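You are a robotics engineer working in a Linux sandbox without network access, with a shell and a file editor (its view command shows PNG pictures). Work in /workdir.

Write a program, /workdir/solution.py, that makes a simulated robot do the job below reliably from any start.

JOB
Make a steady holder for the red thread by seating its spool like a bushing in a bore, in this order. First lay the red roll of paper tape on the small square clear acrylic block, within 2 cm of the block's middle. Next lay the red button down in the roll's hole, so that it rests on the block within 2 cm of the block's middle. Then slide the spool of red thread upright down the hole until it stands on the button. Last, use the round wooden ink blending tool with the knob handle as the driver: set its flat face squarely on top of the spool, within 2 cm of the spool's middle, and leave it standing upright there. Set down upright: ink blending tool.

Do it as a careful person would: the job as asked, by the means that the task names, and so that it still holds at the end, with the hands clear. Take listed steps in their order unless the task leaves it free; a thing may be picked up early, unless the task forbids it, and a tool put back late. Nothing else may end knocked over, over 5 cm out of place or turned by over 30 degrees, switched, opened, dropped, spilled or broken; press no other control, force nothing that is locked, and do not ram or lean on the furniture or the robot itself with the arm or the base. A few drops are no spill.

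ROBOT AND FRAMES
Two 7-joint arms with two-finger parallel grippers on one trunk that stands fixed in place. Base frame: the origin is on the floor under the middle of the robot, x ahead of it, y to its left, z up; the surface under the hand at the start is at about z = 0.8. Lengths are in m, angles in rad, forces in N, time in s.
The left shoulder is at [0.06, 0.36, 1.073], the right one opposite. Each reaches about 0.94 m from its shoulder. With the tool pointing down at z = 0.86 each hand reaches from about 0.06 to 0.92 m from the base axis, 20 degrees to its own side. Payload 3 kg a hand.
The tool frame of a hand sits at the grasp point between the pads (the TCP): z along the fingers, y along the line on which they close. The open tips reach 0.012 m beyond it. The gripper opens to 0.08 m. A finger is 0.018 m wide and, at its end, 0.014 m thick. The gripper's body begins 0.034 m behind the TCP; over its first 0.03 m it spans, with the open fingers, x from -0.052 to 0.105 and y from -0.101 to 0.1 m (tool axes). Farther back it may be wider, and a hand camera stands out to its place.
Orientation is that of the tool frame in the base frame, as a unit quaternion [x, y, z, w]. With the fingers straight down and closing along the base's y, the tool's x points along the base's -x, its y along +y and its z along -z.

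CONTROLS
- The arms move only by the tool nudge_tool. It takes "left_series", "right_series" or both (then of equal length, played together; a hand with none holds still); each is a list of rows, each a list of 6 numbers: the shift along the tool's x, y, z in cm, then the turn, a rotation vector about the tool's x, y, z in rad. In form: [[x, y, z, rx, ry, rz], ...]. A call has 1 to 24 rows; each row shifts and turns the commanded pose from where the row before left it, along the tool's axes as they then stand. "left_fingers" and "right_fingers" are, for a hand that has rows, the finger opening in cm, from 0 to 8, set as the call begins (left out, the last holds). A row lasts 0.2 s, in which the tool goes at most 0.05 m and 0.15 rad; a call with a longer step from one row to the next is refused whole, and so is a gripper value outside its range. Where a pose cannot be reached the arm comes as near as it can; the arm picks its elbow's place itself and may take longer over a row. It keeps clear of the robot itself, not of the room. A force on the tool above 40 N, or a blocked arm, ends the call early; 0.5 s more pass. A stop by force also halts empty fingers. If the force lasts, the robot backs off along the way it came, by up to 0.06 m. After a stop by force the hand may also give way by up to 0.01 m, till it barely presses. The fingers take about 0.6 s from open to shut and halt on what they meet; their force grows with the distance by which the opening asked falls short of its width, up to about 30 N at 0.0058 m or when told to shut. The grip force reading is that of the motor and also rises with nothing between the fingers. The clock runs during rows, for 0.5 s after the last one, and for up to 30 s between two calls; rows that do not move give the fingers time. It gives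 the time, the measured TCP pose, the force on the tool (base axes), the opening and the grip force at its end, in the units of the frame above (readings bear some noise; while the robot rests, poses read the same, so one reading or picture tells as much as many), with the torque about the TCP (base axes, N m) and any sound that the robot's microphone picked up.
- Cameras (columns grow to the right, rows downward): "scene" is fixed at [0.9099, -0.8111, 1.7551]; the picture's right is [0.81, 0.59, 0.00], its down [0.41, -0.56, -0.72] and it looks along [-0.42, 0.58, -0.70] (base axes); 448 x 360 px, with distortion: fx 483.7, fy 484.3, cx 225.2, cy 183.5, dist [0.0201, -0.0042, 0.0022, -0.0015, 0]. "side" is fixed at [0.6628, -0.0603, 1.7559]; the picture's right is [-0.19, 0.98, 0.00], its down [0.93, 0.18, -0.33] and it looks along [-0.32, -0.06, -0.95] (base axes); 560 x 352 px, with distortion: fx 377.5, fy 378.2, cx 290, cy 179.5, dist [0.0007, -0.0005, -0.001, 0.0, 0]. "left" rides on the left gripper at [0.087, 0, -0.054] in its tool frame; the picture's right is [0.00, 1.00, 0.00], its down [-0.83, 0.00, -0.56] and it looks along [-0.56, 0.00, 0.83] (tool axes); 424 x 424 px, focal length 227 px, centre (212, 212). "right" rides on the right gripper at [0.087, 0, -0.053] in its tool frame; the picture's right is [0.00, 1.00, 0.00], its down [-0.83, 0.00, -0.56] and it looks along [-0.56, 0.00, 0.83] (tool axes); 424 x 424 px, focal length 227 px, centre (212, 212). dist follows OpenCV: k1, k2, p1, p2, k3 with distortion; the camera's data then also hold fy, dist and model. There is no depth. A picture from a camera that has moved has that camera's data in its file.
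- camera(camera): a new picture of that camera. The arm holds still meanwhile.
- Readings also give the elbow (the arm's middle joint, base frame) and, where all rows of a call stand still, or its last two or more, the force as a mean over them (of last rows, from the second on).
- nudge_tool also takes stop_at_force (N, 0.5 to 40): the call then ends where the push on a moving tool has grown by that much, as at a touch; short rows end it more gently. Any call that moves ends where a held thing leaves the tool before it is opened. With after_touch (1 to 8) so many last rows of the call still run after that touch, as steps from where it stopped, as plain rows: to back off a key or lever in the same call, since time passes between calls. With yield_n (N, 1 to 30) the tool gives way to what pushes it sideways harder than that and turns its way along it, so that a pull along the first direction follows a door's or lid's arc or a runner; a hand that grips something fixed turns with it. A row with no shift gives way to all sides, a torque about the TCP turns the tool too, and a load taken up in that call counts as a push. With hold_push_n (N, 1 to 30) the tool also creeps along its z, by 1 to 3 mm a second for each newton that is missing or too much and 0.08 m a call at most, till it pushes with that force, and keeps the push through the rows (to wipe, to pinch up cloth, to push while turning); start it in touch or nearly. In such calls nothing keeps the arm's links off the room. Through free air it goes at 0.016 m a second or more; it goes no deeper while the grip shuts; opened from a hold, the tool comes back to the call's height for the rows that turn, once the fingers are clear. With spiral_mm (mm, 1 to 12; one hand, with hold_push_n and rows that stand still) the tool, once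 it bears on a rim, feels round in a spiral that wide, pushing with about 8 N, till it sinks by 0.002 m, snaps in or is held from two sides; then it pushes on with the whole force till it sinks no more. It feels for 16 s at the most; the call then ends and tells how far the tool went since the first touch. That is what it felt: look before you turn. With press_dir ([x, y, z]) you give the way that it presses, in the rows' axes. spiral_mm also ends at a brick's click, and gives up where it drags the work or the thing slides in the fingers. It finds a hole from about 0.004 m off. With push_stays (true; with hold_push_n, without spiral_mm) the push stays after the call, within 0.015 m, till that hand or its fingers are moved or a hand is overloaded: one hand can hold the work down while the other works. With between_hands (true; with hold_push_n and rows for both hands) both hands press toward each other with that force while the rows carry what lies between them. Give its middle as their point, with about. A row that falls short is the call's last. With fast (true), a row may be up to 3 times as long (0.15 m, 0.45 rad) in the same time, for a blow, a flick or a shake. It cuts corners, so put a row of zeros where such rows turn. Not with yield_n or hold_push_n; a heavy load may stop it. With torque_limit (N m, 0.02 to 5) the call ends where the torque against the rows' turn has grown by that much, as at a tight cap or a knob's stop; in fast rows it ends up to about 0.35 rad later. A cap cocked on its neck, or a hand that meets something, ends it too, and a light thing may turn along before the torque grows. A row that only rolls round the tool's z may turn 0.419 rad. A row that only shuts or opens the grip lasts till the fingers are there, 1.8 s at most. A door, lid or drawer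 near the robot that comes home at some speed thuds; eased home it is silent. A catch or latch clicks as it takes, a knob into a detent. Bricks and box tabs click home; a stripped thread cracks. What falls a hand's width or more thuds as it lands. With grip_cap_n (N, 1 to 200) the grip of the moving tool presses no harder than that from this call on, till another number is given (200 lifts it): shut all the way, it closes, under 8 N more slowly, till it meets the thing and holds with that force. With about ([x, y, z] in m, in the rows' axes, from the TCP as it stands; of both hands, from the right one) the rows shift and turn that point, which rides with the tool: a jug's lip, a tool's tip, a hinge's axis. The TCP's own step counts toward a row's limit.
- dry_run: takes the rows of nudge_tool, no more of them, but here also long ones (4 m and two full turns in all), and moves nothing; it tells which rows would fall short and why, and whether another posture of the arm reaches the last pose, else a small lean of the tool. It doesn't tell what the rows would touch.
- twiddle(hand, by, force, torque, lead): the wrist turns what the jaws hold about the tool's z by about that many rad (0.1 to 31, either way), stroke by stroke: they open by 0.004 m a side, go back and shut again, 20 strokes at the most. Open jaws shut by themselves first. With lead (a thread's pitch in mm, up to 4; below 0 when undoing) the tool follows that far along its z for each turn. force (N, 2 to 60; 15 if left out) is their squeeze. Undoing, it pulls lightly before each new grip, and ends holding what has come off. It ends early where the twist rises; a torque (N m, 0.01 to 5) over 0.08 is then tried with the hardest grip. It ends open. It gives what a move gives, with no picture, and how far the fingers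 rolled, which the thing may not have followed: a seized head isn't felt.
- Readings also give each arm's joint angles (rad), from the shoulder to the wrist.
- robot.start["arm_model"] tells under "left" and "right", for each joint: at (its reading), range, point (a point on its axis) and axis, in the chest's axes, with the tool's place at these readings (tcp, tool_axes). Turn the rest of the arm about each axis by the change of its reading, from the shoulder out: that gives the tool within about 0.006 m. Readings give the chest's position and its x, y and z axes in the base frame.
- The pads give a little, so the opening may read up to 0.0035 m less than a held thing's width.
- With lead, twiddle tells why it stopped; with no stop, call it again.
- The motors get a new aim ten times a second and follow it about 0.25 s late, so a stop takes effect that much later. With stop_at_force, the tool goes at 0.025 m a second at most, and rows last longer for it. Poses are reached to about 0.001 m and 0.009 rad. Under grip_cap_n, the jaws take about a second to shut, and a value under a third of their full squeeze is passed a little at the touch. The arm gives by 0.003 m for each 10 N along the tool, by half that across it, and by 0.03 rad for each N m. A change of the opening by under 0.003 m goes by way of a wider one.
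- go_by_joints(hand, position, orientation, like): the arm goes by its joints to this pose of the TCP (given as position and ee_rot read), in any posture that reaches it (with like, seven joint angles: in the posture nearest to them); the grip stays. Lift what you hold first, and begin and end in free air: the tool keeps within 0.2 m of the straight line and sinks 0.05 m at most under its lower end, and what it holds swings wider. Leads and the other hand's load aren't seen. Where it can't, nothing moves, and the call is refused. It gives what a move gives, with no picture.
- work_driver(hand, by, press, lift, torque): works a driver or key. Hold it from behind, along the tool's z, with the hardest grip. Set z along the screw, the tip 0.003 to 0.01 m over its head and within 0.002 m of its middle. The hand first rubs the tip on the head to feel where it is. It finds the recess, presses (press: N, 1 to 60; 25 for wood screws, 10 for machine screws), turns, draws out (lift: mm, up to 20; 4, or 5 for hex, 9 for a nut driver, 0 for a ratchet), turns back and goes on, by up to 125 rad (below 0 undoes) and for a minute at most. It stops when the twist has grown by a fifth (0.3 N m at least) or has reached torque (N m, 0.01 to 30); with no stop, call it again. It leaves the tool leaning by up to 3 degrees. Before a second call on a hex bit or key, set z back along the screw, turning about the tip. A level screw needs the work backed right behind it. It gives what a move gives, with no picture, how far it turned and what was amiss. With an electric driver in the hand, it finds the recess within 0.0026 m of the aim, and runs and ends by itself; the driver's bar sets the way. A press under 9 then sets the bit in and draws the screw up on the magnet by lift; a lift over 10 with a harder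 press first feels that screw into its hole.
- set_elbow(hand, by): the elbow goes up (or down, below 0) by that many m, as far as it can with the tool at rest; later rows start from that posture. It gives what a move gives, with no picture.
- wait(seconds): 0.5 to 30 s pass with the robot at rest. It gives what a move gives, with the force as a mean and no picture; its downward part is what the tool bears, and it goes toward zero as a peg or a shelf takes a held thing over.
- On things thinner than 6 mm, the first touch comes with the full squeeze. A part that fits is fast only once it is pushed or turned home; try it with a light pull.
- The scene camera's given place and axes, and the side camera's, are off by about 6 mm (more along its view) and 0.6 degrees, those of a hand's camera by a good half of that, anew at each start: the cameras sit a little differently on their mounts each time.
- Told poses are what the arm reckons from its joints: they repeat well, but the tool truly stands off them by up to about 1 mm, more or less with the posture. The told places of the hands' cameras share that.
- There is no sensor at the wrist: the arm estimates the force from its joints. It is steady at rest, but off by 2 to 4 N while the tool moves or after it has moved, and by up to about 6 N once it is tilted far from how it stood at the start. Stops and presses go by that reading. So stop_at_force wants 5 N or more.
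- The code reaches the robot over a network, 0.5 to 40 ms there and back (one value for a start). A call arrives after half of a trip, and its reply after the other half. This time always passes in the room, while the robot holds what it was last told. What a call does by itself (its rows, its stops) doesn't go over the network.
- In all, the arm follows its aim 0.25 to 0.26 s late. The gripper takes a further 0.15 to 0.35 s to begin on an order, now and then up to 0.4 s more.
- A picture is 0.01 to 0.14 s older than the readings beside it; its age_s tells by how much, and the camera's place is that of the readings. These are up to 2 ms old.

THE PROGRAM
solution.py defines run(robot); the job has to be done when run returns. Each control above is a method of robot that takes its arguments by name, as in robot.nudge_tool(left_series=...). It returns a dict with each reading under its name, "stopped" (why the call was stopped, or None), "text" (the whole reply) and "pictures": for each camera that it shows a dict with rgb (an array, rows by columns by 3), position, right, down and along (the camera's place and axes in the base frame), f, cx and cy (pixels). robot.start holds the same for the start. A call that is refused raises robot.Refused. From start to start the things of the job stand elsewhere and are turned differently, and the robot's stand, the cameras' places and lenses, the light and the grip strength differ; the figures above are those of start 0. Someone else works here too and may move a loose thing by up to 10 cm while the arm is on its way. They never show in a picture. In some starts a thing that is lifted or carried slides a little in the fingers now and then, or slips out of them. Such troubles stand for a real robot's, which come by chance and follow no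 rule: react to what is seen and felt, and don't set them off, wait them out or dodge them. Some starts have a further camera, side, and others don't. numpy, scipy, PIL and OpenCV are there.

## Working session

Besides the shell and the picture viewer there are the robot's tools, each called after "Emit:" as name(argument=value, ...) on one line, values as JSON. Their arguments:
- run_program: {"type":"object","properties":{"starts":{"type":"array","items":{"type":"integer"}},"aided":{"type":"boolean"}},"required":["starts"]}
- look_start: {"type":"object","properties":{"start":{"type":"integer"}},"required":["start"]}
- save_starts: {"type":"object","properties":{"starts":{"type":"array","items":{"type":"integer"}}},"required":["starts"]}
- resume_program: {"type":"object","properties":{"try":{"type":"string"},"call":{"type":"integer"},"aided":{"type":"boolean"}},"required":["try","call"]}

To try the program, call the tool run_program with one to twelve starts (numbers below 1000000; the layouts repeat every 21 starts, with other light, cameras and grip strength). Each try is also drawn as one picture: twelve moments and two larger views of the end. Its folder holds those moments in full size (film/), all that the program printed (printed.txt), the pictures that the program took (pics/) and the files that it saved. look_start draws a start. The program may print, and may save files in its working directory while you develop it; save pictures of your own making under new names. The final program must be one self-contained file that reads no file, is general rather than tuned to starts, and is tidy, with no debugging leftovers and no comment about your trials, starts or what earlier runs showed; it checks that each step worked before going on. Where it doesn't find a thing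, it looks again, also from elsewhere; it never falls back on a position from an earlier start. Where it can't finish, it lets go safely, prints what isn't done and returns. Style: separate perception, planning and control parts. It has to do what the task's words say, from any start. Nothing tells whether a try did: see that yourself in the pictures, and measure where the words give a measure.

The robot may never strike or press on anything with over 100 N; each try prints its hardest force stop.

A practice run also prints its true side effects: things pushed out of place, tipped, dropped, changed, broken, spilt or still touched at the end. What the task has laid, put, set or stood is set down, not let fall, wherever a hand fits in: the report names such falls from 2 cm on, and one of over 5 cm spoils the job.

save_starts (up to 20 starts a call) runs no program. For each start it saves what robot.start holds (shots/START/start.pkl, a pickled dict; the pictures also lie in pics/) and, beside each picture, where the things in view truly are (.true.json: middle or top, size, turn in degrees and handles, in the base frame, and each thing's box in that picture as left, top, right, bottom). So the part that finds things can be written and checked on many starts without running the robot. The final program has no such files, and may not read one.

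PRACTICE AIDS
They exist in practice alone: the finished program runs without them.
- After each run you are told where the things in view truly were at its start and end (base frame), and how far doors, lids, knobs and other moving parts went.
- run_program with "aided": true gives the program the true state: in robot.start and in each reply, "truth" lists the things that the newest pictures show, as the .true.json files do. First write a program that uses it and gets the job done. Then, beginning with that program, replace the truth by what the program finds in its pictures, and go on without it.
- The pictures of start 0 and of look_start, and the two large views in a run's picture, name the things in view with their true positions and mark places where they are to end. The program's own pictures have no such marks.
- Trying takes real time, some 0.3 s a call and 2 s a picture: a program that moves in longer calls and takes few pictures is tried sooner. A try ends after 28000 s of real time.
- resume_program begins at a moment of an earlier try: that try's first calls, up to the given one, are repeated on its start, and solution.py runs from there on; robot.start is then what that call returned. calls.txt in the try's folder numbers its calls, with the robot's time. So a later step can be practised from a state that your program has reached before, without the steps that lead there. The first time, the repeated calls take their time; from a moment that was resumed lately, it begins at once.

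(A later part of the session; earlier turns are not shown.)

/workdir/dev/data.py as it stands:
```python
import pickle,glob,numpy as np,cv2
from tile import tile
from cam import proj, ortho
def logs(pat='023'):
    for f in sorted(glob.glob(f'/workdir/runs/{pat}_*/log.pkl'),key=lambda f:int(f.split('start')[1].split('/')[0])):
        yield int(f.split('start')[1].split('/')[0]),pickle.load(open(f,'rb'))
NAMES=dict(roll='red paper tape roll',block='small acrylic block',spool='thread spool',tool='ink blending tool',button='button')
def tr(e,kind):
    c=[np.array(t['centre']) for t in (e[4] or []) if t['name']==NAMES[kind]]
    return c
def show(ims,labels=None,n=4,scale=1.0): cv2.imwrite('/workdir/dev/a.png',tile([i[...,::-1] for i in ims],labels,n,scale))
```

```bash
cd /workdir; cat src/30_planning.py src/40_control.py
```

```text
# =====================================================================================
# Planning
# =====================================================================================

FINGERS_DOWN = Rotation.from_quat([0, 1, 0, 0])
WRIST_BEHIND_TCP = 0.207
WRIST_OFFSET = 0.088
WRIST_REACH = (0.235, 0.708)  # nearest and farthest from the shoulder, with a margin
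TURN_RANGE = (-1.8, 3.35)     # that the last joint allows, counted from the arm's own direction
TURN_STEP = 0.13              # per row
FINGERTIP = 12.6 * MM         # beyond the TCP
FINGER_WIDTH = 18 * MM
FINGER_ROOM = 16 * MM         # opening beyond a thing's width when taking it or letting it go
LEANS = (0.0, 0.25, 0.42, 0.6)
LOOK_DISTANCE = 85 * MM       # from the TCP to the top of what is looked at
CAMERA_PLACE = np.array([87, 0, -54]) * MM  # in the tool frame
UNDER_CAMERA = 82 * MM        # along the tool's x
CARRY_GAP = 30 * MM           # over the table and its low clutter; a load is kept low in case it slips
PASSING_GAP = 18 * MM         # from the things of the job; more than a load can slide in the fingers


@dataclass(frozen=True)
class Pose:
    """A pose of the TCP.

    The camera looks along the compass angle heading, lean raises its side of the hand, and bank
    tips the hand sideways.
    """
    position: np.ndarray
    heading: float
    lean: float = 0.0
    bank: float = 0.0

    @property
    def axes(self):
        return (FINGERS_DOWN * Rotation.from_euler("ZYX", [-self.heading, self.lean, self.bank])).as_matrix()

    def facing(self, axes):
        """With other tool axes; the heading changes by less than half a turn."""
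        back, lean, bank = (FINGERS_DOWN.inv() * Rotation.from_matrix(axes)).as_euler("ZYX")
        turn = (np.pi - back - self.heading) % (2 * np.pi) - np.pi
        return Pose(self.position, self.heading + turn, lean, bank)

    def turned(self, turn):
        return self.facing(Rotation.from_rotvec(turn).as_matrix() @ self.axes)

    def moved(self, shift):
        return replace(self, position=self.position + shift)

    def at_least(self, z):
        return replace(self, position=at_height(self.position, max(z, self.position[2])))


@dataclass(frozen=True)
class Reach:
    """Where an arm can go. spin is the way, +1 or -1, in which its last joint turns farther."""
    shoulder: np.ndarray
    spin: float
    setbacks: list = field(default_factory=list)  # poses in which the arm has failed

    def bearing(self, point):
        return float(np.arctan2(point[1] - self.shoulder[1], point[0] - self.shoulder[0]))

    def heading(self, point, turn):
        return self.bearing(point) + self.spin * turn

    def headings(self, point):
        return self.heading(point, np.radians(np.arange(-90, 181, 15)))

    def stretch(self, pose):
        """The distance from the shoulder to the wrist."""
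        along = pose.axes[:, 2]
        flange = pose.position - WRIST_BEHIND_TCP * along - self.shoulder
        outward = flange - (flange @ along) * along
        return float(np.linalg.norm(flange - WRIST_OFFSET * outward / np.linalg.norm(outward)))

    def margin(self, pose):
        """How far a pose lies within reach; below zero it does not."""
        if not TURN_RANGE[0] <= self.spin * (pose.heading - self.bearing(pose.position)) <= TURN_RANGE[1]:
            return -1.0
        return min(self.stretch(pose) - WRIST_REACH[0], WRIST_REACH[1] - self.stretch(pose))

    def doubt(self, pose):
        """The cost of trying again where the arm has failed, higher for the same heading."""
        return sum(4 if abs(pose.heading - failed.heading) < 0.2 else 1 for failed in self.setbacks
                   if gap(pose.position, failed.position) < 30 * MM)

    def path(self, start, goal, step):
        """Poses from start to goal that swing round the shoulder and keep within the arm's length."""
        first, last = (np.array([gap(pose.position, self.shoulder), self.bearing(pose.position), pose.position[2],
                                 pose.heading, pose.lean, pose.bank]) for pose in (start, goal))
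        longest = max(WRIST_REACH[1], self.stretch(start), self.stretch(goal))

        def between(radius, bearing, z, *angles):
            pose = Pose(at_height(self.shoulder + radius * level(bearing), z), *angles)
            return pose.moved(-level(bearing) * max(0.0, self.stretch(pose) - longest))

        count = int(max(1, np.ceil(np.linalg.norm(goal.position - start.position) / step),
                        np.ceil(np.linalg.norm((last - first)[3:]) / TURN_STEP)))
        while True:
            poses = [between(*values) for values in np.linspace(first, last, count + 1)]
            if np.linalg.norm(np.diff([pose.position for pose in poses], axis=0), axis=1).max() < 1.05 * step:
                return poses[1:]
            count += 1


def vantage(point, heading, lean=0.0, ahead=0.0, distance=LOOK_DISTANCE):
    """The pose from which a point lies at (ahead, 0, distance) in the tool frame."""
    pose = Pose(point, heading, lean)
    return pose.moved(-pose.axes @ np.array([ahead, 0.0, distance]))


def vantages(reach, point, heading, lean, ahead, distance, lowest):
    """The reachable vantages on a point, from the given heading and all others."""
    poses = (vantage(point, option, lean, ahead, distance).at_least(lowest)
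             for option in [heading, *reach.headings(point)])
    return [pose for pose in poses if reach.margin(pose) > 0]


def survey_vantages(reach, point, heading, lowest, distance=LOOK_DISTANCE):
    """Up to three reachable poses that show a point aslant and from well apart, the handiest first."""
    options = []
    for lean, ahead in product((0.0, -0.3, 0.4), (0.0, -50 * MM, -90 * MM, UNDER_CAMERA)):
        for pose in vantages(reach, point, heading, lean, ahead, distance + max(0.0, -ahead) / 2, lowest):
            ray = pose.position + pose.axes @ CAMERA_PLACE - point
            ray /= np.linalg.norm(ray)
            too_steep = max(0.0, 0.4 - np.arccos(ray[2]))
            cost = 0.3 * abs(pose.heading - heading) + 3 * abs(lean) + 15 * abs(ahead) + 10 * too_steep
            options.append((cost, pose, ray))
    poses = []
    while options and len(poses) < 3:
        _, pose, taken = min(options, key=lambda option: option[0])
        poses.append(pose)
        apart = [np.arccos(min(1.0, ray @ taken)) for _, _, ray in options]
        options = [(cost + 8 * max(0.0, 0.72 - angle), pose, ray)
                   for (cost, pose, ray), angle in zip(options, apart) if angle > 0.45]
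    return poses


def overhead_vantage(reach, point, heading, lowest):
    """A reachable pose with the camera straight over a point."""
    for lean in LEANS:
        poses = vantages(reach, point, heading, lean, CAMERA_PLACE[0] - 0.14 * np.tan(lean), LOOK_DISTANCE, lowest)
        if poses:
            return min(poses, key=lambda pose: abs(pose.heading - heading))
    raise Trouble(f"no camera can be brought over {point.round(3)}")


def aiming_vantages(reach, point, place, load, obstacles):
    """Poses beside a point from which it shows past a load: a low one, then higher ones."""
    poses = []
    for higher in (0.0, 35 * MM, 70 * MM):
        options = [lowest_pass(replace(place, position=point + aside * level(place.heading)), load, obstacles)
                   .moved(higher * UP) for aside in (60 * MM, 45 * MM, 25 * MM, 0.0)]
        poses += [pose for pose in options if reach.margin(pose) > 0][:1]
    return poses


def calibration_tour(reach, body, lowest):
    """Reachable poses that show a thing from many sides and in many parts of the picture."""
    tour = [vantage(body.top, reach.heading(body.foot, turn), 0.0, ahead, LOOK_DISTANCE + higher).at_least(lowest)
            for turn, ahead, higher in ((3.0, -0.05, 0), (2.2, 0.07, 0), (1.5, 0, 0.05), (0.6, 0.07, 0),
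                                        (-0.4, -0.06, 0), (-1.5, 0, 0))]
    return [pose for pose in tour if reach.margin(pose) > 0]


def tip_depth(lean):
    """How far the fingertips' lowest edge is under the TCP."""
    return FINGERTIP * np.cos(lean) + FINGER_WIDTH / 2 * abs(np.sin(lean))


def grip_pose(body, heading, lean):
    """The pose in which a standing thing is gripped; the fingertips end as low at any lean."""
    return Pose(body.point(body.shape.grip_height + tip_depth(lean) - FINGERTIP), heading, lean).turned(body.tilt)


def squared(pose, load):
    """The pose turned so that a load, given in the tool frame, stands upright."""
    return pose.turned(-replace(load, axis=pose.axes @ load.axis).tilt)


def hand_points(pose, opening, load=None):
    """Points on the fingers, under the palm and round the foot of a load (given in the tool frame)."""
    points = [(x, side * (opening / 2 + out), z) for side in (-1, 1) for x in (-9 * MM, 0, 9 * MM)
              for z, widest in ((FINGERTIP, 14 * MM), (0, 17 * MM), (-17 * MM, 28 * MM))
              for out in np.linspace(0, widest, 4)]
    points += product(np.linspace(-0.052, 0.105, 17), np.linspace(-0.1, 0.1, 21), [-34 * MM])
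    if load is not None:
        points += list(load.ring(load.shape.radius, 0.0))
    return pose.position + np.array(points) @ pose.axes.T


def clearance(points, obstacles):
    """The least distance from points, come down from above, to the given bodies."""
    least = 1.0
    for body in obstacles:
        spread = np.hypot(*body.axis[:2])
        for radius, height, _ in body.shape.outline:
            centre = body.point(MM * height)
            beside = np.hypot(*(points - centre)[:, :2].T) - MM * radius
            above = points[:, 2] - centre[2] - MM * radius * spread
            least = min(least, np.maximum(beside, above).min())
    return float(least)


def lowest_pass(pose, load, obstacles):
    """The pose at the least height at which the hand and its load are clear of everything."""
    points = hand_points(pose, load.shape.grip_width, load)
    rise = TABLE_Z + CARRY_GAP - points[:, 2].min()
    while clearance(points + rise * UP, obstacles) < PASSING_GAP:
        rise += 3 * MM
    return pose.moved(rise * UP)


def carry_route(reach, start, goal, load, obstacles):
    """Waypoints that keep a load low and lift it over what is in the way."""
    poses = [lowest_pass(pose, load, obstacles) for pose in [start, *reach.path(start, goal, 14 * MM)]]
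    heights = [pose.position[2] for pose in poses]
    floor = min(start.position[2], goal.position[2])
    route = [pose.at_least(max(floor, *heights[max(0, index - 1):index + 2])) for index, pose in enumerate(poses)]
    return route + [goal]


def clutter_under(pose, opening, clutter):
    """The area in cm2 of unknown things at or just beside the places of the fingertips."""
    local = (clutter - pose.position) @ Pose(pose.position, pose.heading).axes
    under = (np.abs(local[:, 0]) < 13 * MM) & (np.abs(local[:, 1]) < opening / 2 + 19 * MM)
    return 0.04 * under.sum()


def best_grip(reach, body, lean, obstacles, clutter=None, near=None):
    """(cost, pose) of the best heading in which to hold a standing thing, or (inf, None)."""
    opening = body.shape.grip_width + FINGER_ROOM
    best = (np.inf, None)
    for heading in reach.headings(body.foot):
        pose = grip_pose(body, heading, lean)
        margin = min(reach.margin(pose), reach.margin(pose.moved(0.08 * UP)))
        room = clearance(hand_points(pose, opening), obstacles) if margin > 0 else -1
        if room > 1 * MM:
            cost = (0.2 * abs(heading - (reach.bearing(body.foot) if near is None else near)) + reach.doubt(pose)
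                    + max(0, 15 * MM - room) / (3 * MM) + max(0, 30 * MM - margin) / (30 * MM))
            if clutter is not None and body.shape.grip_height < 30 * MM:
                cost += 3 * np.sqrt(clutter_under(pose, opening, clutter))
            best = min(best, (cost, pose), key=lambda option: option[0])
    return best


@dataclass(frozen=True)
class Transfer:
    """Which arm takes a thing in which pose, and in which pose it sets it down."""
    side: str
    pick: Pose
    place: Pose
    foot: np.ndarray  # where the thing is then to stand


def plan_transfer(reaches, body, foot, obstacles, favourite=None, clutter=None):
    """The easiest way to bring a standing thing's foot to a new place, or None."""
    plans = []
    for side, reach in reaches.items():
        for lean in LEANS:
            pick_lean = 0.0 if body.shape is BUTTON and lean < 0.5 else lean  # a button falls flat by itself
            pick_cost, pick = best_grip(reach, body, pick_lean, obstacles, clutter)
            place_cost, place = best_grip(reach, Body(body.shape, foot), lean, obstacles,
                                          near=reach.heading(foot, np.pi / 2))
            if pick and place:
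                cost = pick_cost + place_cost + 6 * lean + 0.3 * (side != favourite)
                plans.append((cost, Transfer(side, pick, place, foot)))
    return min(plans, key=lambda plan: plan[0], default=(0, None))[1]


def relay_spots(reaches, shape, foot, spots, obstacles):
    """The spots from which a thing can be brought on to foot."""
    return (spot for spot in spots if plan_transfer(reaches, Body(shape, spot), foot, obstacles))


def side_grips(reach, body, obstacles):
    """Reachable grips on a lying thing that have its top toward the camera, the most useful first."""
    ends = [body] if body.shape.droop else [body, body.turned(np.pi * UP)]
    for lean, lying, turns in product((-0.26, -0.1, 0.05), ends, (0, -1, 1)):
        heading = np.arctan2(-lying.axis[1], -lying.axis[0]) + 2 * np.pi * turns
        lowest = body.ground + tip_depth(lean) + 1.2 * MM
        pose = Pose(lying.point(body.shape.grip_height), heading, lean).at_least(lowest)
        room = clearance(hand_points(pose, body.shape.grip_width + FINGER_ROOM), obstacles)
        if min(reach.margin(pose), reach.margin(pose.moved(0.08 * UP))) > 0 and room > 1 * MM:
            yield pose, lying


def plan_righting(reaches, body, spots, obstacles):
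    """A transfer that tips a lying thing up onto one of the spots, and the body as it is taken."""
    lean = max(lean for lean in np.arange(0.8, 1.26, 0.05)
               if hand_points(Pose(body.shape.grip_height * UP, 0.0, lean), 0.0)[:, 2].min() > 10 * MM)
    plans = []
    for side, reach in reaches.items():
        for (pick, lying), spot, turn in product(list(side_grips(reach, body, obstacles))[:1], spots, (2.8, 2.4, 2.0)):
            place = Pose(spot + body.shape.grip_height * UP, reach.heading(spot, turn), lean)
            room = clearance(hand_points(place, body.shape.grip_width + FINGER_ROOM), obstacles)
            if min(reach.margin(place), reach.margin(place.moved(0.08 * UP))) > 0 and room > 10 * MM:
                plans.append((pick.lean, Transfer(side, pick, place, spot), lying))
    return min(plans, key=lambda plan: plan[0], default=(0, None, None))[1:]


def free_spots(home, taken):
    """Places on the table clear of the taken points: a thing's home, then places between the arms."""
    spots = [np.array([x, y, TABLE_Z]) for x in (0.42, 0.48, 0.36) for y in (0.0, 0.08, -0.08, 0.16, -0.16)]
    return [spot for spot in [home, *spots] if spot is not None
            and all(gap(spot, point) > (40 * MM if spot is home else 70 * MM) for point in taken)]


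def survey_stations(side, round_):
    """Poses from which one hand's camera sees its half of the table; each round differs."""
    sign = 1 if side == "left" else -1
    rounds = ([(x, 0.2, 1.08, 0.0) for x in (0.36, 0.52, 0.68)],
              [(0.40, 0.16, 1.03, -0.6), (0.42, 0.38, 1.03, 0.0), (0.62, 0.36, 1.03, 0.0), (0.66, 0.16, 1.03, -0.6)],
              [(0.36, 0.24, 1.14, 0.5), (0.55, 0.17, 1.14, -0.9), (0.72, 0.22, 1.14, 0.0)])
    return [Pose(np.array([x, sign * y, z]), sign * heading, 0.15) for x, y, z, heading in rounds[round_]]


def easy_pose(side):
    """High in front of the shoulder, where the arm has room to change its posture."""
    return Pose(np.array([0.5, 0.3 if side == "left" else -0.3, 1.1]), 0.0)


def parking_pose(side):
    sign = 1 if side == "left" else -1
    return Pose(np.array([0.33, sign * 0.62, 1.12]), sign * 0.6)


# =====================================================================================
# Control
# =====================================================================================

FAST_STEP = 45 * MM   # per row of 0.2 s
CARRY_STEP = 16 * MM
TOUCH_FORCE = 6.0
WIDE_OPEN = 80 * MM
MOST_ROWS = 24
MOST_ROLL = 1.8    # of the third joint
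DWELL_ROWS = 3     # for the arm to come to rest
SETTLE_GAIN = 0.7  # each stop scatters a little, so an error is not taken out in full


def row(start, end):
    """The step from one pose to the next as the robot takes it: in the tool's axes, in cm and rad."""
    turn = Rotation.from_matrix(start.axes.T @ end.axes).as_rotvec()
    return [*map(float, 100 * (end.position - start.position) @ start.axes), *map(float, turn)]


class Arm:
    """One arm with its gripper and camera. It keeps track of the pose that it was last told."""

    def __init__(self, robot, side):
        self.robot, self.side = robot, side
        self.readings = start = robot.start
        model = start["arm_model"][side]
        shoulder = np.array(start["chest position"]) + np.array(model["point"][1]) @ np.array(start["chest axes"])
        self.reach = Reach(shoulder, float(np.sign(np.dot(model["axis"][6], model["tool_axes"][2]))))
        self.aim = Pose(self.tcp, 0.0)
        self.adopt_pose()
        self.camera = Camera(start["pictures"][side], self.tcp, self.axes)
        self.load = None  # the held body, in the tool frame

    @property
    def tcp(self):
        return np.array(self.readings[self.side + "_position"])

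    @property
    def axes(self):
        return Rotation.from_quat(self.readings[self.side + "_ee_rot"]).as_matrix()

    @property
    def opening(self):
        return self.readings[self.side + "_width"]

    @property
    def wound_up(self):
        """Whether the upper arm has rolled so far that the arm can no longer follow everywhere."""
        return abs(self.readings[self.side + "_joint angles"][2]) > MOST_ROLL

    @property
    def carried(self):
        """The held body in the base frame, as a list of one or none."""
        if self.load is None:
            return []
        return [replace(self.load, foot=self.tcp + self.axes @ self.load.foot, axis=self.axes @ self.load.axis)]

    def take(self, body):
        self.load = replace(body, foot=(body.foot - self.tcp) @ self.axes, axis=body.axis @ self.axes)

    def adopt_pose(self):
        """Take the measured pose as the aim, as the robot does when it is stopped."""
        self.aim = replace(self.aim, position=self.tcp).facing(self.axes)

    def play(self, poses, opening=None, **options):
        """Go through the poses, one a row; gives the reason if the robot stopped early."""
        for first in range(0, len(poses), MOST_ROWS):
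            part = poses[first:first + MOST_ROWS]
            orders = {self.side + "_series": [row(*pair) for pair in zip([self.aim, *part], part)]}
            if opening is not None:
                orders[self.side + "_fingers"] = float(np.clip(100 * opening, 0, 8))
            try:
                self.readings = self.robot.nudge_tool(**orders, **options)
            except self.robot.Refused as refusal:
                raise Trouble(f"the robot refused a move ({refusal})") from refusal
            self.aim = part[-1]
            if self.readings["stopped"]:
                self.adopt_pose()
                return self.readings["stopped"]
        return None

    def move(self, *waypoints, opening=None):
        """Go through poses in free air."""
        goal = waypoints[-1]
        for _ in range(3):
            step = FAST_STEP if self.load is None else CARRY_STEP
            legs = zip([self.aim, *waypoints], waypoints)
            poses = [pose for start, end in legs for pose in self.reach.path(start, end, step)]
            stopped = self.play(poses + [goal] * DWELL_ROWS, opening)
            turn = Rotation.from_matrix(goal.axes.T @ self.axes).magnitude()
            if not stopped and np.linalg.norm(self.tcp - goal.position) < 4 * MM and turn < 0.025:
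                return self.check_load()
            self.adopt_pose()
            self.check_load()
            if stopped:
                raise Trouble(f"the {self.side} arm was stopped ({stopped})")
            waypoints = [goal]
        raise OutOfReach(self.side, goal)

    def travel(self, goal, height, opening=None):
        """Go to a pose by way of a safe height of the TCP."""
        if self.aim.position[2] < height - 2 * MM:
            self.move(self.aim.at_least(height))
        self.move(goal.at_least(height), opening=opening)
        if goal.position[2] < height:
            self.move(goal)

    def unwind(self):
        """Take up the posture nearest to that of the start, with the hand coming back to where it is."""
        with suppress(self.robot.Refused):
            self.readings = self.robot.go_by_joints(hand=self.side, position=self.tcp.tolist(),
                                                    orientation=list(self.readings[self.side + "_ee_rot"]),
                                                    like=list(self.robot.start[self.side + "_joint angles"]))
            self.adopt_pose()

    def settle(self, position, local=np.zeros(3), within=0.4 * MM):
        """Take out the last level error of a point that is fixed in the tool frame."""
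        for _ in range(4):
            error = at_height(position - self.tcp - self.axes @ local, 0.0)
            if np.linalg.norm(error) < within:
                break
            self.play([self.aim.moved(SETTLE_GAIN * error)] * (1 + DWELL_ROWS))

    def lower(self, height, beyond, step):
        """Go straight down to a height of the TCP and at most beyond it; True if a touch stopped the hand.

        The force reading is rough, so a touch that comes early counts only if it comes twice.
        """
        while True:
            start, before = self.aim, self.tcp[2]
            goal = start.moved((height - beyond - before) * UP)
            stopped = self.play(self.reach.path(start, goal, step), stop_at_force=TOUCH_FORCE)
            if stopped and "on the row's line" in stopped:
                self.aim = replace(start, position=at_height(start.position, self.tcp[2]))
            self.check_load()
            if not stopped or self.tcp[2] < height + 1.5 * MM or self.tcp[2] > before - 1 * MM:
                return bool(stopped)

    def touch_down(self, height):
        """Lower the load till it stands, which it should with the TCP at about a height."""
        if not self.lower(height, beyond=20 * MM, step=1.2 * MM):
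            raise Trouble(f"nothing was under the {self.load.shape.name}")

    def hop(self, shift):
        """Lift the load off what it stands on and set it down again a little aside."""
        height, lifted = self.tcp[2], self.aim.moved(2.5 * MM * UP)
        self.play([lifted] * 2 + [lifted.moved(shift)] * DWELL_ROWS)
        self.touch_down(height)

    def set_opening(self, opening):
        """Move the fingers; False if a force on the hand stopped them."""
        return not self.play([self.aim], opening)

    def check_load(self):
        if self.load is not None and self.opening < self.load.shape.grip_width - 12 * MM:
            body, self.load = self.carried[0], None
            raise Slipped(body)

    def look(self):
        picture = self.robot.camera(camera=self.side)["pictures"][self.side]
        return View(np.asarray(picture["rgb"]), self.camera, self.tcp, self.axes, self.opening, self.carried)
```

```bash
cd /workdir; cat src/50_bench.py; ls runs | tail -15; ls dev
```

```text
# =====================================================================================
# Looking and handling
# =====================================================================================

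SURVEY_ROUNDS = 3   # different ways of looking over the table
MOST_SURVEYS = 10
MOST_PICKS = 12
HEADROOM = 10 * MM  # between the empty hand and the tallest thing


class Bench:
    """The two arms and what is known of the things on the table."""

    def __init__(self, robot):
        self.arms = {side: Arm(robot, side) for side in ("left", "right")}
        self.reaches = {side: arm.reach for side, arm in self.arms.items()}
        self.busy = None    # the side of the arm that is over the table while the other is parked
        self.things = {}    # shape: body, as last seen
        self.traces = {}    # shape: the point near which a thing went missing
        self.homes = {}     # shape: where a thing last stood on the table
        self.leads = {shape: [] for shape in SHAPES}  # further places where a thing may be
        self.touched = set()  # shapes that have been handled and so may have fallen
        self.block = None   # the middle of the block's top face
        self.block_leads = []
        self.surveys = 0

    def others(self, shape):
        return [body for body in self.things.values() if body.shape is not shape]

    def spots_for(self, shape):
        taken = [body.middle for body in self.others(shape)] + ([] if self.block is None else [self.block])
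        return free_spots(self.homes.get(shape), taken)

    # ----- moving -----

    def safe_height(self, arm):
        """The height of the TCP at which the empty hand passes over everything."""
        tallest = max([TABLE_Z + TOOL.height] + [body.top[2] for body in self.things.values()])
        hang = max(tip_depth(0.6), arm.aim.position[2] - hand_points(arm.aim, 0.0)[:, 2].min())
        return tallest + hang + HEADROOM

    def go(self, arm, pose, opening=None):
        if arm.load is None:
            if arm.wound_up:
                arm.travel(easy_pose(arm.side), self.safe_height(arm))
                arm.unwind()
            arm.travel(pose, self.safe_height(arm), opening)
        else:
            arm.move(*carry_route(arm.reach, arm.aim, pose, arm.load, self.others(arm.load.shape)))

    def use(self, side):
        """An arm, with the other one out of its way."""
        if self.busy != side:
            for other in self.arms.values():
                if other.side != side:
                    self.go(other, parking_pose(other.side))
            self.busy = side
        return self.arms[side]

    def park(self):
        for arm in self.arms.values():
            self.go(arm, parking_pose(arm.side))

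    def look_from(self, arm, pose):
        """A view from a pose, or from as near to it as the arm comes."""
        with suppress(OutOfReach):
            self.go(arm, pose, WIDE_OPEN)
        return arm.look()

    def arm_to_see(self, point, exactly=False):
        """The arm that best shows a point from several sides."""
        def merit(side):
            reach = self.reaches[side]
            count = len(survey_vantages(reach, point, reach.bearing(point), 0.0))
            return count > 1 and (self.arms[side].camera.calibrated or not exactly), side == self.busy, count
        return self.use(max(self.arms, key=merit))

    def views_round(self, point):
        """Views of the table round a point, from different sides."""
        arm = self.arm_to_see(point)
        poses = survey_vantages(arm.reach, point, arm.reach.bearing(point), self.safe_height(arm), 0.14)
        return [self.look_from(arm, pose) for pose in poses]

    # ----- finding -----

    def survey(self, round_, shapes, block=False):
        """Look over the whole table with both hands and note where the things seem to be."""
        self.surveys += 1
        if self.surveys > MOST_SURVEYS:
            return
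        views = []
        arms = sorted(self.arms.values(), key=lambda arm: arm.side != self.busy)
        self.busy = None
        for stations in zip(*(survey_stations(arm.side, round_) for arm in arms)):
            for arm, station in zip(arms, stations):
                self.go(arm, station, 0.0)
            views += [arm.look() for arm in arms]
        for shape in shapes:
            self.leads[shape] = self.leads_in(views, shape)[:3]
            self.follow_lead(shape)
        if block:
            self.block_leads = rank_blocks(views)[:4]

    def leads_in(self, views, shape):
        """Likely places of a thing, except where another thing was seen more surely."""
        return [lead for lead in rank(views, shape, shape in self.touched)
                if not any(gap(lead.middle, other.middle) < 15 * MM and other.score > lead.score
                           for other in self.others(shape))]

    def follow_lead(self, shape):
        if self.leads[shape]:
            self.things[shape] = self.leads[shape].pop(0)

    def lose(self, body):
        """Note that a thing is not where it was thought to be."""
        self.things.pop(body.shape, None)
        self.traces[body.shape] = at_height(body.middle, TABLE_Z)

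    def whereabouts(self, shape):
        """The likeliest place of a thing. One that is missing is sought near by, then everywhere."""
        if shape not in self.things and shape in self.traces:
            leads = self.leads_in(self.views_round(self.traces.pop(shape)), shape)
            self.leads[shape][:0] = [lead for lead in leads[:2] if lead.score > shape.least_score - 0.05]
        if shape not in self.things:
            self.follow_lead(shape)
        for round_ in range(SURVEY_ROUNDS):
            if shape not in self.things:
                self.survey(round_, [shape])
        if shape not in self.things:
            raise Trouble(f"the {shape.name} is nowhere to be seen")
        return self.things[shape]

    def find_block(self):
        """Find the block and confirm it from close by."""
        if self.block is not None:
            self.block_leads.insert(0, Block(self.block, 1.0))
        for round_ in range(SURVEY_ROUNDS):
            if not self.block_leads:
                self.survey(round_, [], block=True)
            while self.block_leads:
                lead = self.block_leads.pop(0).middle
                sightings = [block for view in self.views_round(lead) for block in search_blocks(view, lead, 0.12)[:1]]
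                best = max(sightings, key=lambda block: block.score, default=None)
                agreeing = [block.middle for block in sightings if gap(block.middle, best.middle) < 15 * MM]
                if len(agreeing) > 1 and best.score > 0.75:
                    self.block = np.mean(agreeing, axis=0) + UP * (BLOCK_HEIGHT / 2 + 2 * MM)
                    return self.block
        raise Trouble("the small acrylic block is nowhere to be seen")

    def calibrate(self, arm):
        """Find how an arm's camera sits on its mount by viewing one thing from all round."""
        tours = [(body, calibration_tour(arm.reach, body, self.safe_height(arm)))
                 for body in self.things.values() if body.shape is not TOOL and not body.lying]
        body, tour = max(tours, key=lambda option: len(option[1]) - (option[0].shape is BUTTON), default=(None, []))
        if len(tour) < 4:
            raise Trouble(f"the {arm.side} camera has nothing to be calibrated on")
        views, others = [], self.others(body.shape)
        for pose in tour:
            views.append(self.look_from(arm, pose))
            seen = recognise(views[-1], body, others)
            if seen is None:
                return self.lose(body)
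            if gap(seen.foot, body.foot) > 20 * MM:
                return self.note(seen)
        arm.camera.calibrated = all(arm.camera.calibrate([(view, fit(view, body, 14, others)) for view in views])
                                    for _ in range(2))
        if not arm.camera.calibrated:
            self.note(seen)

    def note(self, body):
        self.things[body.shape] = body

    def measure(self, arm, guess, heading=None):
        """A thing's exact place from two sides, and the views; None if it is not near the guess."""
        others = self.others(guess.shape)
        heading = arm.aim.heading if heading is None else heading
        summit = at_height(guess.middle, max(guess.top[2], guess.middle[2]))
        views = []
        for pose in survey_vantages(arm.reach, summit, heading, self.safe_height(arm)):
            views.append(self.look_from(arm, pose))
            for earlier in views[:-1]:
                body = triangulate([earlier, views[-1]], guess, others)
                if body is not None:
                    self.note(body)
                    return body, [earlier, views[-1]]
        return None, views

    def confirm(self, guess):
        """Measure a thing with the arm that sees it best; one that is not near the guess is noted as lost."""
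        body, views = self.measure(self.arm_to_see(guess.foot, exactly=True), guess)
        if body is None:
            self.lose(guess)
        return body, views

    # ----- handling -----

    def plan(self, body, foot, sides, clutter=None):
        """The next transfer by one of the arms on a thing's way to a place, and the body as it is then taken.

        A lying thing is stood up first; one that no single arm can bring there goes by way of a free spot.
        """
        reaches = {side: self.reaches[side] for side in sides}
        others, spots = self.others(body.shape), self.spots_for(body.shape)
        if body.lying:
            return plan_righting(reaches, body, spots, others)
        goals = chain([foot], relay_spots(self.reaches, body.shape, foot, spots, others))
        plans = (plan_transfer(reaches, body, goal, others, self.busy, clutter) for goal in goals)
        return next(filter(None, plans), None), body

    def fetch(self, shape, foot):
        """Pick a thing up to bring its foot to a place; gives the arm and the pose for that place."""
        measured, refuted = [], []  # places where it was seen from close by, and where it was not
        for _ in range(MOST_PICKS):
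            guess = self.whereabouts(shape)
            plan = self.plan(guess, foot, self.arms)[0]
            if plan is None:
                self.things.pop(shape)
                continue
            arm = self.use(plan.side)
            if not arm.camera.calibrated:
                self.calibrate(arm)
                continue
            body, views = self.measure(arm, guess, plan.pick.heading)
            if body is None:
                self.lose(guess)
                if any(gap(guess.middle, point) < 20 * MM for point in refuted):
                    self.traces.pop(shape)
                refuted.append(guess.middle)
                continue
            if body.ground < TABLE_Z + 1.5 * MM:
                body = body.moved(UP * (TABLE_Z - body.ground))
            if not body.lying and body.ground < TABLE_Z + 6 * MM:
                self.homes[shape] = body.foot
            plan, body = self.plan(body, foot, [arm.side], clutter_round(views[0], body))
            again = any(gap(body.foot, point) < 2 * MM for point in measured)
            measured.append(body.foot)
            if plan is not None and self.grasp(arm, body, plan.pick, again):
                if plan.foot is foot:
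                    return arm, plan.place
                self.release(arm, self.set_down(arm, plan.place, plan.foot))
        raise Trouble(f"the {shape.name} could not be picked up")

    def grasp(self, arm, body, pose, again):
        """Close the fingers round a measured thing; False if that fails or if it seems to have gone.

        One that has again been measured in the same place is taken to be there, and the fingers keep closer to it.
        """
        shape = body.shape
        summit = body.ground + (2 * shape.radius if body.lying else shape.height)
        opening = shape.grip_width + FINGER_ROOM * (0.6 if again else 1.0)
        self.go(arm, pose.at_least(summit + tip_depth(pose.lean) + 10 * MM), opening)
        arm.settle(pose.position, within=0.6 * MM)
        if not again:
            still = fit(arm.look(), body, 4, self.others(shape))
            if gap(still.foot, body.foot) > 3 * MM or still.score < 0.6 * shape.least_score:
                return False
        self.touched.add(shape)
        closed = self.reach_down(arm, pose, shape is BUTTON) and arm.set_opening(0.0)
        if closed and abs(arm.opening - shape.grip_width) < 3 * MM:
            closing = arm.axes[:, 1]
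            arm.take(body.moved(closing * ((arm.tcp - body.point(shape.grip_height)) @ closing)))
            self.things.pop(shape)
            return True
        arm.reach.setbacks.append(pose)
        self.let_go(arm, shape)
        return False

    def reach_down(self, arm, pose, to_ground):
        """Bring the open fingers down to a grip pose; False if they land on something before.

        For a flat thing the fingertips feel for the ground and then just clear it.
        """
        height = pose.position[2]
        if not arm.lower(height + 4 * MM, beyond=0.0, step=4 * MM):
            arm.settle(pose.position, within=0.6 * MM)
            if not to_ground:
                arm.lower(height, beyond=0.0, step=1 * MM)
            elif arm.lower(height, beyond=7 * MM, step=0.3 * MM):
                arm.play([arm.aim.moved(0.6 * MM * UP)] * (1 + DWELL_ROWS))
        return -3.5 * MM < arm.tcp[2] - height < 2 * MM

    def let_go(self, arm, shape):
        """Open the fingers and draw the hand straight up."""
        arm.load = None
        arm.set_opening(shape.grip_width + FINGER_ROOM)
        arm.move(arm.aim.at_least(self.safe_height(arm)))

    def bring(self, arm, place, foot):
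        """Move the load's foot exactly to a point, with the hand turned as in place."""
        self.go(arm, replace(place, position=foot - place.axes @ arm.load.foot))
        arm.settle(foot, arm.load.foot)

    def set_down(self, arm, place, foot, start=PASSING_GAP):
        """Lower the load over a point, from start above it, till it touches; gives it as it then stands."""
        self.bring(arm, place, foot + start * UP)
        arm.touch_down(arm.tcp[2] - (arm.carried[0].foot - foot)[2])
        return Body(arm.load.shape, at_height(arm.carried[0].foot, foot[2]), score=1.0)

    def release(self, arm, body):
        self.note(body)
        self.let_go(arm, body.shape)

    def set_aside(self, shape):
        spot = self.spots_for(shape)[0]
        arm, place = self.fetch(shape, spot)
        self.release(arm, self.set_down(arm, place, spot))

    def put_back(self):
        """Set whatever is held down on a free spot."""
        for arm in self.arms.values():
            for body in arm.carried:
                arm.adopt_pose()
                for spot in self.spots_for(body.shape):
                    place = best_grip(arm.reach, Body(body.shape, spot), arm.aim.lean, self.others(body.shape),
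                                      near=arm.aim.heading)[1]
                    if place is not None:
                        self.release(arm, self.set_down(arm, place, spot))
                        break
047_start127
047_start128
047_start129
047_start130
048_start131
048_start132
048_start133
048_start134
048_start135
048_start136
048_start137
048_start138
048_start139
048_start140
048_start141
a.png
b.png
base.py
brief.sh
build.sh
cam.py
collect.py
crop.py
data.py
e1.py
e10.py
e11.py
e12.py
e13.py
e14.py
e15.py
e16.py
e17.py
e18.py
e19.py
e2.py
e20.py
e21.py
e22.py
e23.py
e24.py
e3.py
e4.py
e5.py
e6.py
e60.py
e61.py
e7.py
e8.py
e9.py
ed.py
ins.py
lib.py
m0.png
m3.png
mont.py
r.txt
s.txt
sc.png
sd.png
sheet.py
short.sh
showlog.py
solution_v3.py
solution_v4.py
solution_v5.py
sp.py
src_v1
src_v2
t.txt
t1.py
t10.py
t11.py
t12.py
t13.py
t14.py
t15.py
t16.py
t17.py
t18.py
t2.py
t20.py
t21.py
t22.py
t23.py
t3.py
t4.py
t5.py
t50.py
t51.py
t52.py
t53.py
t54.py
t55.py
t56.py
t6.py
t7.py
t8.py
t9.py
tile.py
```

```bash
cd /workdir; cat dev/lib.py dev/t56.py; ls runs/048_start131 runs/048_start131/pics | head -120; cat runs/048_start131/printed.txt; sed -n 240,300p runs/048_start131/calls.txt | cut -c1-200
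```

```text
import glob,sys,types
src=''.join(open(f).read() for f in sorted(glob.glob('/workdir/src/[0-8]*.py')))
S=types.ModuleType('S'); sys.modules['S']=S; exec(compile(src,'solution','exec'),S.__dict__)
from data import *
from scipy.spatial.transform import Rotation as Rot
np.set_printoptions(precision=2,suppress=True,linewidth=200)
SH=dict(roll=S.ROLL,button=S.BUTTON,spool=S.SPOOL,tool=S.TOOL)
def views(log):
    cams={}; out=[]
    for e in log:
        c=e[1]
        if c not in('left','right'): out.append(None); continue
        p=np.array(e[3][c+'_position']); R=Rot.from_quat(e[3][c+'_ee_rot']).as_matrix()
        if c not in cams: cams[c]=S.Camera(e[2],p,R)
        out.append(S.View(e[2]['rgb'],cams[c],p,R,e[3][c+'_width'],[]))
    return out,cams
def overlay(v,bodies,k=3,box=None):
    im=cv2.resize(v.rgb,None,fx=k,fy=k,interpolation=cv2.INTER_CUBIC)
    lab=np.zeros(im.shape[:2],np.uint8)
    for b in bodies:
        pal={}
        for pts,col in S.visible_bands(v,b):
            cv2.fillConvexPoly(lab,cv2.convexHull(np.round(((pts+.5)*k-.5)*16).astype(np.int32)),pal.setdefault(col,len(pal)+1),shift=4)
    e=(lab!=np.roll(lab,1,0))|(lab!=np.roll(lab,1,1)); yy,xx=np.mgrid[:e.shape[0],:e.shape[1]]
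    im[e&((yy+xx)%6<3)]=(0,255,0)
    f=cv2.resize(v.free,None,fx=k,fy=k,interpolation=cv2.INTER_NEAREST); im[(f!=np.roll(f,1,0))|(f!=np.roll(f,1,1))]=(0,0,255)
    if box: im=im[box[1]*k:box[3]*k,box[0]*k:box[2]*k]
    return im
BYNAME={s.name:s for s in vars(S).values() if isinstance(s,S.Shape)}
def load(run):
    """(tag, view, things, truth) with the calibration of that moment"""
    import copy
    log=pickle.load(open(glob.glob(f'/workdir/runs/{run}*/log.pkl')[0],'rb')); out=[]
    for e in log:
        c=e[1]; p=np.array(e[3][c+'_position']); R=Rot.from_quat(e[3][c+'_ee_rot']).as_matrix()
        cam=S.Camera(e[2],p,R); cam.error=e[5]['error'][c]; cam.calibrated=e[5]['cal'][c]
        if 'told' in e[5]: cam.told_place,cam.told_axes=e[5]['told'][c]
        mk=lambda x:S.Body(BYNAME[x[0]],x[1],x[2],x[3])
        v=S.View(e[2]['rgb'],cam,p,R,e[3][c+'_width'],[mk(x) for x in e[5]['carried'][c]])
        out.append((e[0],v,{x[0]:mk(x) for x in e[5]['things']},e[4]))
    return out
def true(truth,kind,near=None):
    c=[t for t in truth or [] if t['name']==NAMES[kind]]
    if near is not None: c.sort(key=lambda t:S.gap(t['centre'],near))
    return (np.array(c[0]['centre']),c[0]['tilt']) if c else (None,None)
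def around(v,p,h=70,k=3,bodies=()):
    c=np.round(v.project(p)).astype(int).clip(h,424-h)
    return overlay(v,bodies,k,(c[0]-h,c[1]-h,c[0]+h,c[1]+h))
import cv2,json,numpy as np,sys
d='/workdir/runs/048_start131/pics/'
def crop(n,p,h=75,k=2.1):
    im=cv2.imread(d+n+'.png'); j=json.load(open(d+n+'.json'))
    q=np.array(p)-j['position']; z=q@j['along']
    c=np.array([q@j['right'],q@j['down']])*j['f']/z+212
    c=c.round().astype(int).clip(h,424-h)
    o=cv2.resize(im[c[1]-h:c[1]+h,c[0]-h:c[0]+h],None,fx=k,fy=k,interpolation=cv2.INTER_CUBIC)
    o=np.clip(o*1.4,0,255).astype(np.uint8)
    cv2.putText(o,n,(3,14),0,.5,(0,255,0),1); return o
A=[crop(n+'_left',[.614,-.06,.85],90,1.75) for n in '263 266 268 271 273 275 277 279 281 303 305 308 325 327 332 335 337 340 346 351 353 355 367 369 372 374 376 379 382 392'.split()]
cv2.imwrite('a.png',np.vstack([np.hstack(A[i:i+6]) for i in range(0,30,6)]))
runs/048_start131:
calls.txt
film
film.png
pics
printed.txt
solution.py

runs/048_start131/pics:
000_left.json
000_left.png
000_right.json
000_right.png
000_scene.json
000_scene.png
000_side.json
000_side.png
003_left.json
003_left.png
004_right.json
004_right.png
008_left.json
008_left.png
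009_right.json
009_right.png
013_left.json
013_left.png
014_right.json
014_right.png
018_left.json
018_left.png
021_left.json
021_left.png
025_left.json
025_left.png
032_right.json
032_right.png
035_right.json
035_right.png
037_right.json
037_right.png
040_right.json
040_right.png
042_right.json
042_right.png
045_right.json
045_right.png
048_right.json
048_right.png
050_right.json
050_right.png
055_right.json
055_right.png
064_right.json
064_right.png
066_right.json
066_right.png
079_right.json
079_right.png
082_right.json
082_right.png
084_right.json
084_right.png
087_right.json
087_right.png
091_right.json
091_right.png
107_right.json
107_right.png
109_right.json
109_right.png
113_right.json
113_right.png
117_right.json
117_right.png
119_right.json
119_right.png
123_right.json
123_right.png
126_right.json
126_right.png
128_right.json
128_right.png
140_right.json
140_right.png
149_right.json
149_right.png
154_left.json
154_left.png
156_left.json
156_left.png
158_left.json
158_left.png
160_left.json
160_left.png
162_left.json
162_left.png
165_left.json
165_left.png
167_left.json
167_left.png
169_left.json
169_left.png
172_left.json
172_left.png
183_left.json
183_left.png
190_left.json
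190_left.png
196_left.json
196_left.png
200_left.json
200_left.png
202_left.json
202_left.png
206_left.json
206_left.png
208_left.json
208_left.png
213_left.json
Trouble: the red button slipped out of the fingers
Trouble: the thread spool does not stand upright in the middle of the roll's hole
Trouble: the thread spool does not stand where it was set
Trouble: the thread spool does not stand where it was set
Trouble: the tape roll is no longer in its place
Trouble: the tape roll does not stand where it was set
Trouble: the tape roll is nowhere to be seen
Trouble: the tape roll is nowhere to be seen
Trouble: the tape roll is nowhere to be seen
Trouble: the tape roll is nowhere to be seen
Trouble: the tape roll is nowhere to be seen
Trouble: the tape roll is nowhere to be seen
Trouble: the tape roll is nowhere to be seen
Trouble: the tape roll is nowhere to be seen
Not done: lay the tape roll on the block
Not done: lay the red button in the roll's hole
Not done: slide the spool into the roll's hole
Not done: stand the blending tool on the spool
240 448.6 s nudge_tool
241 448.6 s camera
242 452.3 s nudge_tool
243 452.4 s camera
244 456.4 s nudge_tool
245 457.7 s nudge_tool
246 459.0 s nudge_tool
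247 460.4 s nudge_tool
248 461.7 s nudge_tool
249 463.0 s nudge_tool
250 463.0 s camera
251 465.2 s nudge_tool
252 466.5 s nudge_tool
253 467.7 s nudge_tool
254 472.4 s nudge_tool
255 473.7 s nudge_tool
256 475.1 s nudge_tool
257 476.4 s nudge_tool
258 477.7 s nudge_tool
259 482.3 s nudge_tool
260 483.2 s nudge_tool
261 484.5 s nudge_tool
262 488.5 s nudge_tool
263 488.5 s camera
264 493.1 s nudge_tool
265 493.1 s camera
266 498.4 s nudge_tool
267 500.1 s nudge_tool
268 500.2 s camera
269 530.8 s nudge_tool
270 533.9 s nudge_tool
271 533.9 s camera
272 534.0 s camera
273 535.9 s nudge_tool
274 537.8 s nudge_tool
275 537.9 s camera
276 537.9 s camera
277 539.8 s nudge_tool
278 541.7 s nudge_tool
279 541.8 s camera
280 541.8 s camera
281 575.9 s nudge_tool
282 578.5 s nudge_tool
283 578.5 s camera
284 582.3 s nudge_tool
285 582.3 s camera
286 587.4 s nudge_tool
287 588.7 s nudge_tool
288 590.0 s nudge_tool
289 591.4 s nudge_tool
290 591.4 s camera
291 593.1 s nudge_tool
292 594.9 s nudge_tool
293 594.9 s camera
294 598.5 s nudge_tool
295 598.5 s camera
296 604.2 s nudge_tool
297 605.6 s nudge_tool
298 605.6 s camera
299 610.0 s nudge_tool
300 611.3 s nudge_tool
```

```bash
cd /workdir; ls runs/048_start131/pics | grep png | tr '\n' ' '; echo; cat runs/048_start131/pics/263_left.json; echo; grep -n camera runs/048_start131/calls.txt | awk '{print $1,$2}' | tr '\n' ';' | cut -c1-2500; cd dev; python3 t56.py
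```

```text
000_left.png 000_right.png 000_scene.png 000_side.png 003_left.png 004_right.png 008_left.png 009_right.png 013_left.png 014_right.png 018_left.png 021_left.png 025_left.png 032_right.png 035_right.png 037_right.png 040_right.png 042_right.png 045_right.png 048_right.png 050_right.png 055_right.png 064_right.png 066_right.png 079_right.png 082_right.png 084_right.png 087_right.png 091_right.png 107_right.png 109_right.png 113_right.png 117_right.png 119_right.png 123_right.png 126_right.png 128_right.png 140_right.png 149_right.png 154_left.png 156_left.png 158_left.png 160_left.png 162_left.png 165_left.png 167_left.png 169_left.png 172_left.png 183_left.png 190_left.png 196_left.png 200_left.png 202_left.png 206_left.png 208_left.png 213_left.png 219_left.png 226_left.png 231_left.png 233_left.png 235_left.png 237_left.png 243_left.png 248_left.png 257_left.png 259_left.png 261_left.png 263_left.png 266_left.png 268_left.png 271_left.png 273_left.png 275_left.png 277_left.png 279_left.png 281_left.png 289_left.png 303_left.png 305_left.png 308_left.png 312_left.png 313_right.png 316_left.png 317_right.png 320_left.png 321_right.png 325_left.png 327_left.png 332_left.png 335_left.png 337_left.png 340_left.png 346_left.png 351_left.png 353_left.png 355_left.png 367_left.png 369_left.png 372_left.png 374_left.png 376_left.png 379_left.png 382_left.png 384_left.png 386_left.png 388_left.png 392_left.png 405_left.png 407_left.png 410_left.png 413_left.png 414_right.png 417_left.png 418_right.png 421_left.png 422_right.png 428_left.png 429_right.png 432_left.png 433_right.png 436_left.png 437_right.png 440_left.png 441_right.png 444_left.png 445_right.png 448_left.png 449_right.png 453_left.png 454_right.png 457_left.png 459_left.png 462_left.png 465_left.png 466_right.png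 469_left.png 470_right.png 474_left.png 475_right.png 479_left.png 480_right.png 483_left.png 484_right.png 487_left.png 488_right.png 491_left.png 492_right.png 495_left.png 496_right.png 499_left.png 500_right.png 503_left.png 504_right.png 508_left.png 510_left.png 513_left.png 516_left.png 517_right.png 520_left.png 521_right.png 524_left.png 525_right.png 530_left.png 531_right.png 534_left.png 535_right.png 538_left.png 539_right.png 543_left.png 544_right.png 547_left.png 549_left.png 552_left.png 554_left.png 556_left.png 559_left.png 561_left.png 563_left.png 567_left.png 569_left.png 571_left.png 574_left.png 576_left.png 578_left.png 581_left.png 
{"position": [0.6687, 0.0106, 1.0134], "right": [0.8001, -0.6, -0.0012], "down": [-0.4954, -0.6617, 0.5628], "along": [-0.3385, -0.4497, -0.8266], "f": 227.1, "cx": 212.0, "cy": 212.0, "age_s": 0.021}
3:3 4.1;4:4 4.1;7:7 8.0;8:8 8.0;11:11 11.9;12:12 12.0;15:15 38.7;17:17 43.2;20:20 50.3;25:25 65.4;27:27 68.0;29:29 70.4;31:31 73.0;33:33 75.8;35:35 78.8;37:37 84.2;39:39 88.0;43:43 95.4;50:50 107.8;52:52 110.5;63:63 128.2;65:65 132.0;67:67 136.1;69:69 139.9;73:73 145.9;86:86 169.3;88:88 173.9;91:91 181.0;94:94 191.1;96:96 194.9;99:99 200.6;102:102 204.0;104:104 207.8;114:114 229.3;122:122 240.9;126:126 253.8;128:128 256.4;130:130 258.9;132:132 261.5;134:134 264.3;136:136 267.3;138:138 271.8;140:140 275.6;143:143 281.1;152:152 300.2;159:159 313.2;164:164 320.1;168:168 324.6;170:170 328.3;173:173 336.0;175:175 339.8;180:180 348.0;185:185 357.4;192:192 369.8;196:196 374.1;198:198 377.9;200:200 380.9;202:202 384.6;207:207 392.8;212:212 401.5;220:220 415.9;222:222 419.6;224:224 421.6;226:226 425.4;229:229 432.2;231:231 433.9;233:233 437.6;235:235 441.5;237:237 443.3;239:239 446.8;241:241 448.6;243:243 452.4;250:250 463.0;263:263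 488.5;265:265 493.1;268:268 500.2;271:271 533.9;272:272 534.0;275:275 537.9;276:276 537.9;279:279 541.8;280:280 541.8;283:283 578.5;285:285 582.3;290:290 591.4;293:293 594.9;295:295 598.5;298:298 605.6;303:303 614.0;308:308 622.1;310:310 624.8;312:312 627.4;323:323 650.4;325:325 653.9;328:328 661.3;330:330 664.1;332:332 668.7;335:335 675.8;337:337 678.6;339:339 682.4;341:341 684.4;343:343 688.2;347:347 695.2;359:359 725.5;361:361 730.0;364:364 737.1;367:367 744.4;368:368 744.4;371:371 748.3;372:372 748.4;375:375 752.6;376:376 752.6;381:381 767.2;382:382 767.3;385:385 771.6;386:386 771.6;389:389 775.9;390:390 775.9;393:393 780.2;394:394 780.2;397:397 789.4;398:398 789.4;401:401 796.1;402:402 796.1;405:405 801.2;406:406 801.2;409:409 810.7;411:411 815.2;414:414 822.3;417:417 829.5;418:418 829.5;421:421 833.4;422:422 833.4;426:426 838.6;427:427 838.6;430:430 846.4;431:431 846.4;434:434 850.7;435:435 850.7;438:438 855.0;439:439 855.0;442:442 859.3;443:443 859.3;446:446 868.9;447:447 869.0;450:450 875.6;451:451 875.7;454:454 880.8;455:455 880.8;458:458 889.5;460:460 894.0;463:463 901.1;466:466 907.9;467:467 907.9;470:470 911.8;471:471 911.8;474:474 915.7;475:475 915.8;480:480 927.3;481:481 927.3;484:484 931.6;485:485 931.6;488:488 935.9;489:489 935.9;492:492 940.2;493:493 940.2;496:496 949.5;498:498 954.0;501:501 961.1;503:503 965.3;505:505 969.9;508:508 976.9;510:510 981.1;512:512 985.7;515:515 992.8;517:517 997.0;519:519 1001.6;522:522 1008.7;524:524 1012.8;526:526 1017.4;529:529 1024.5;
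```

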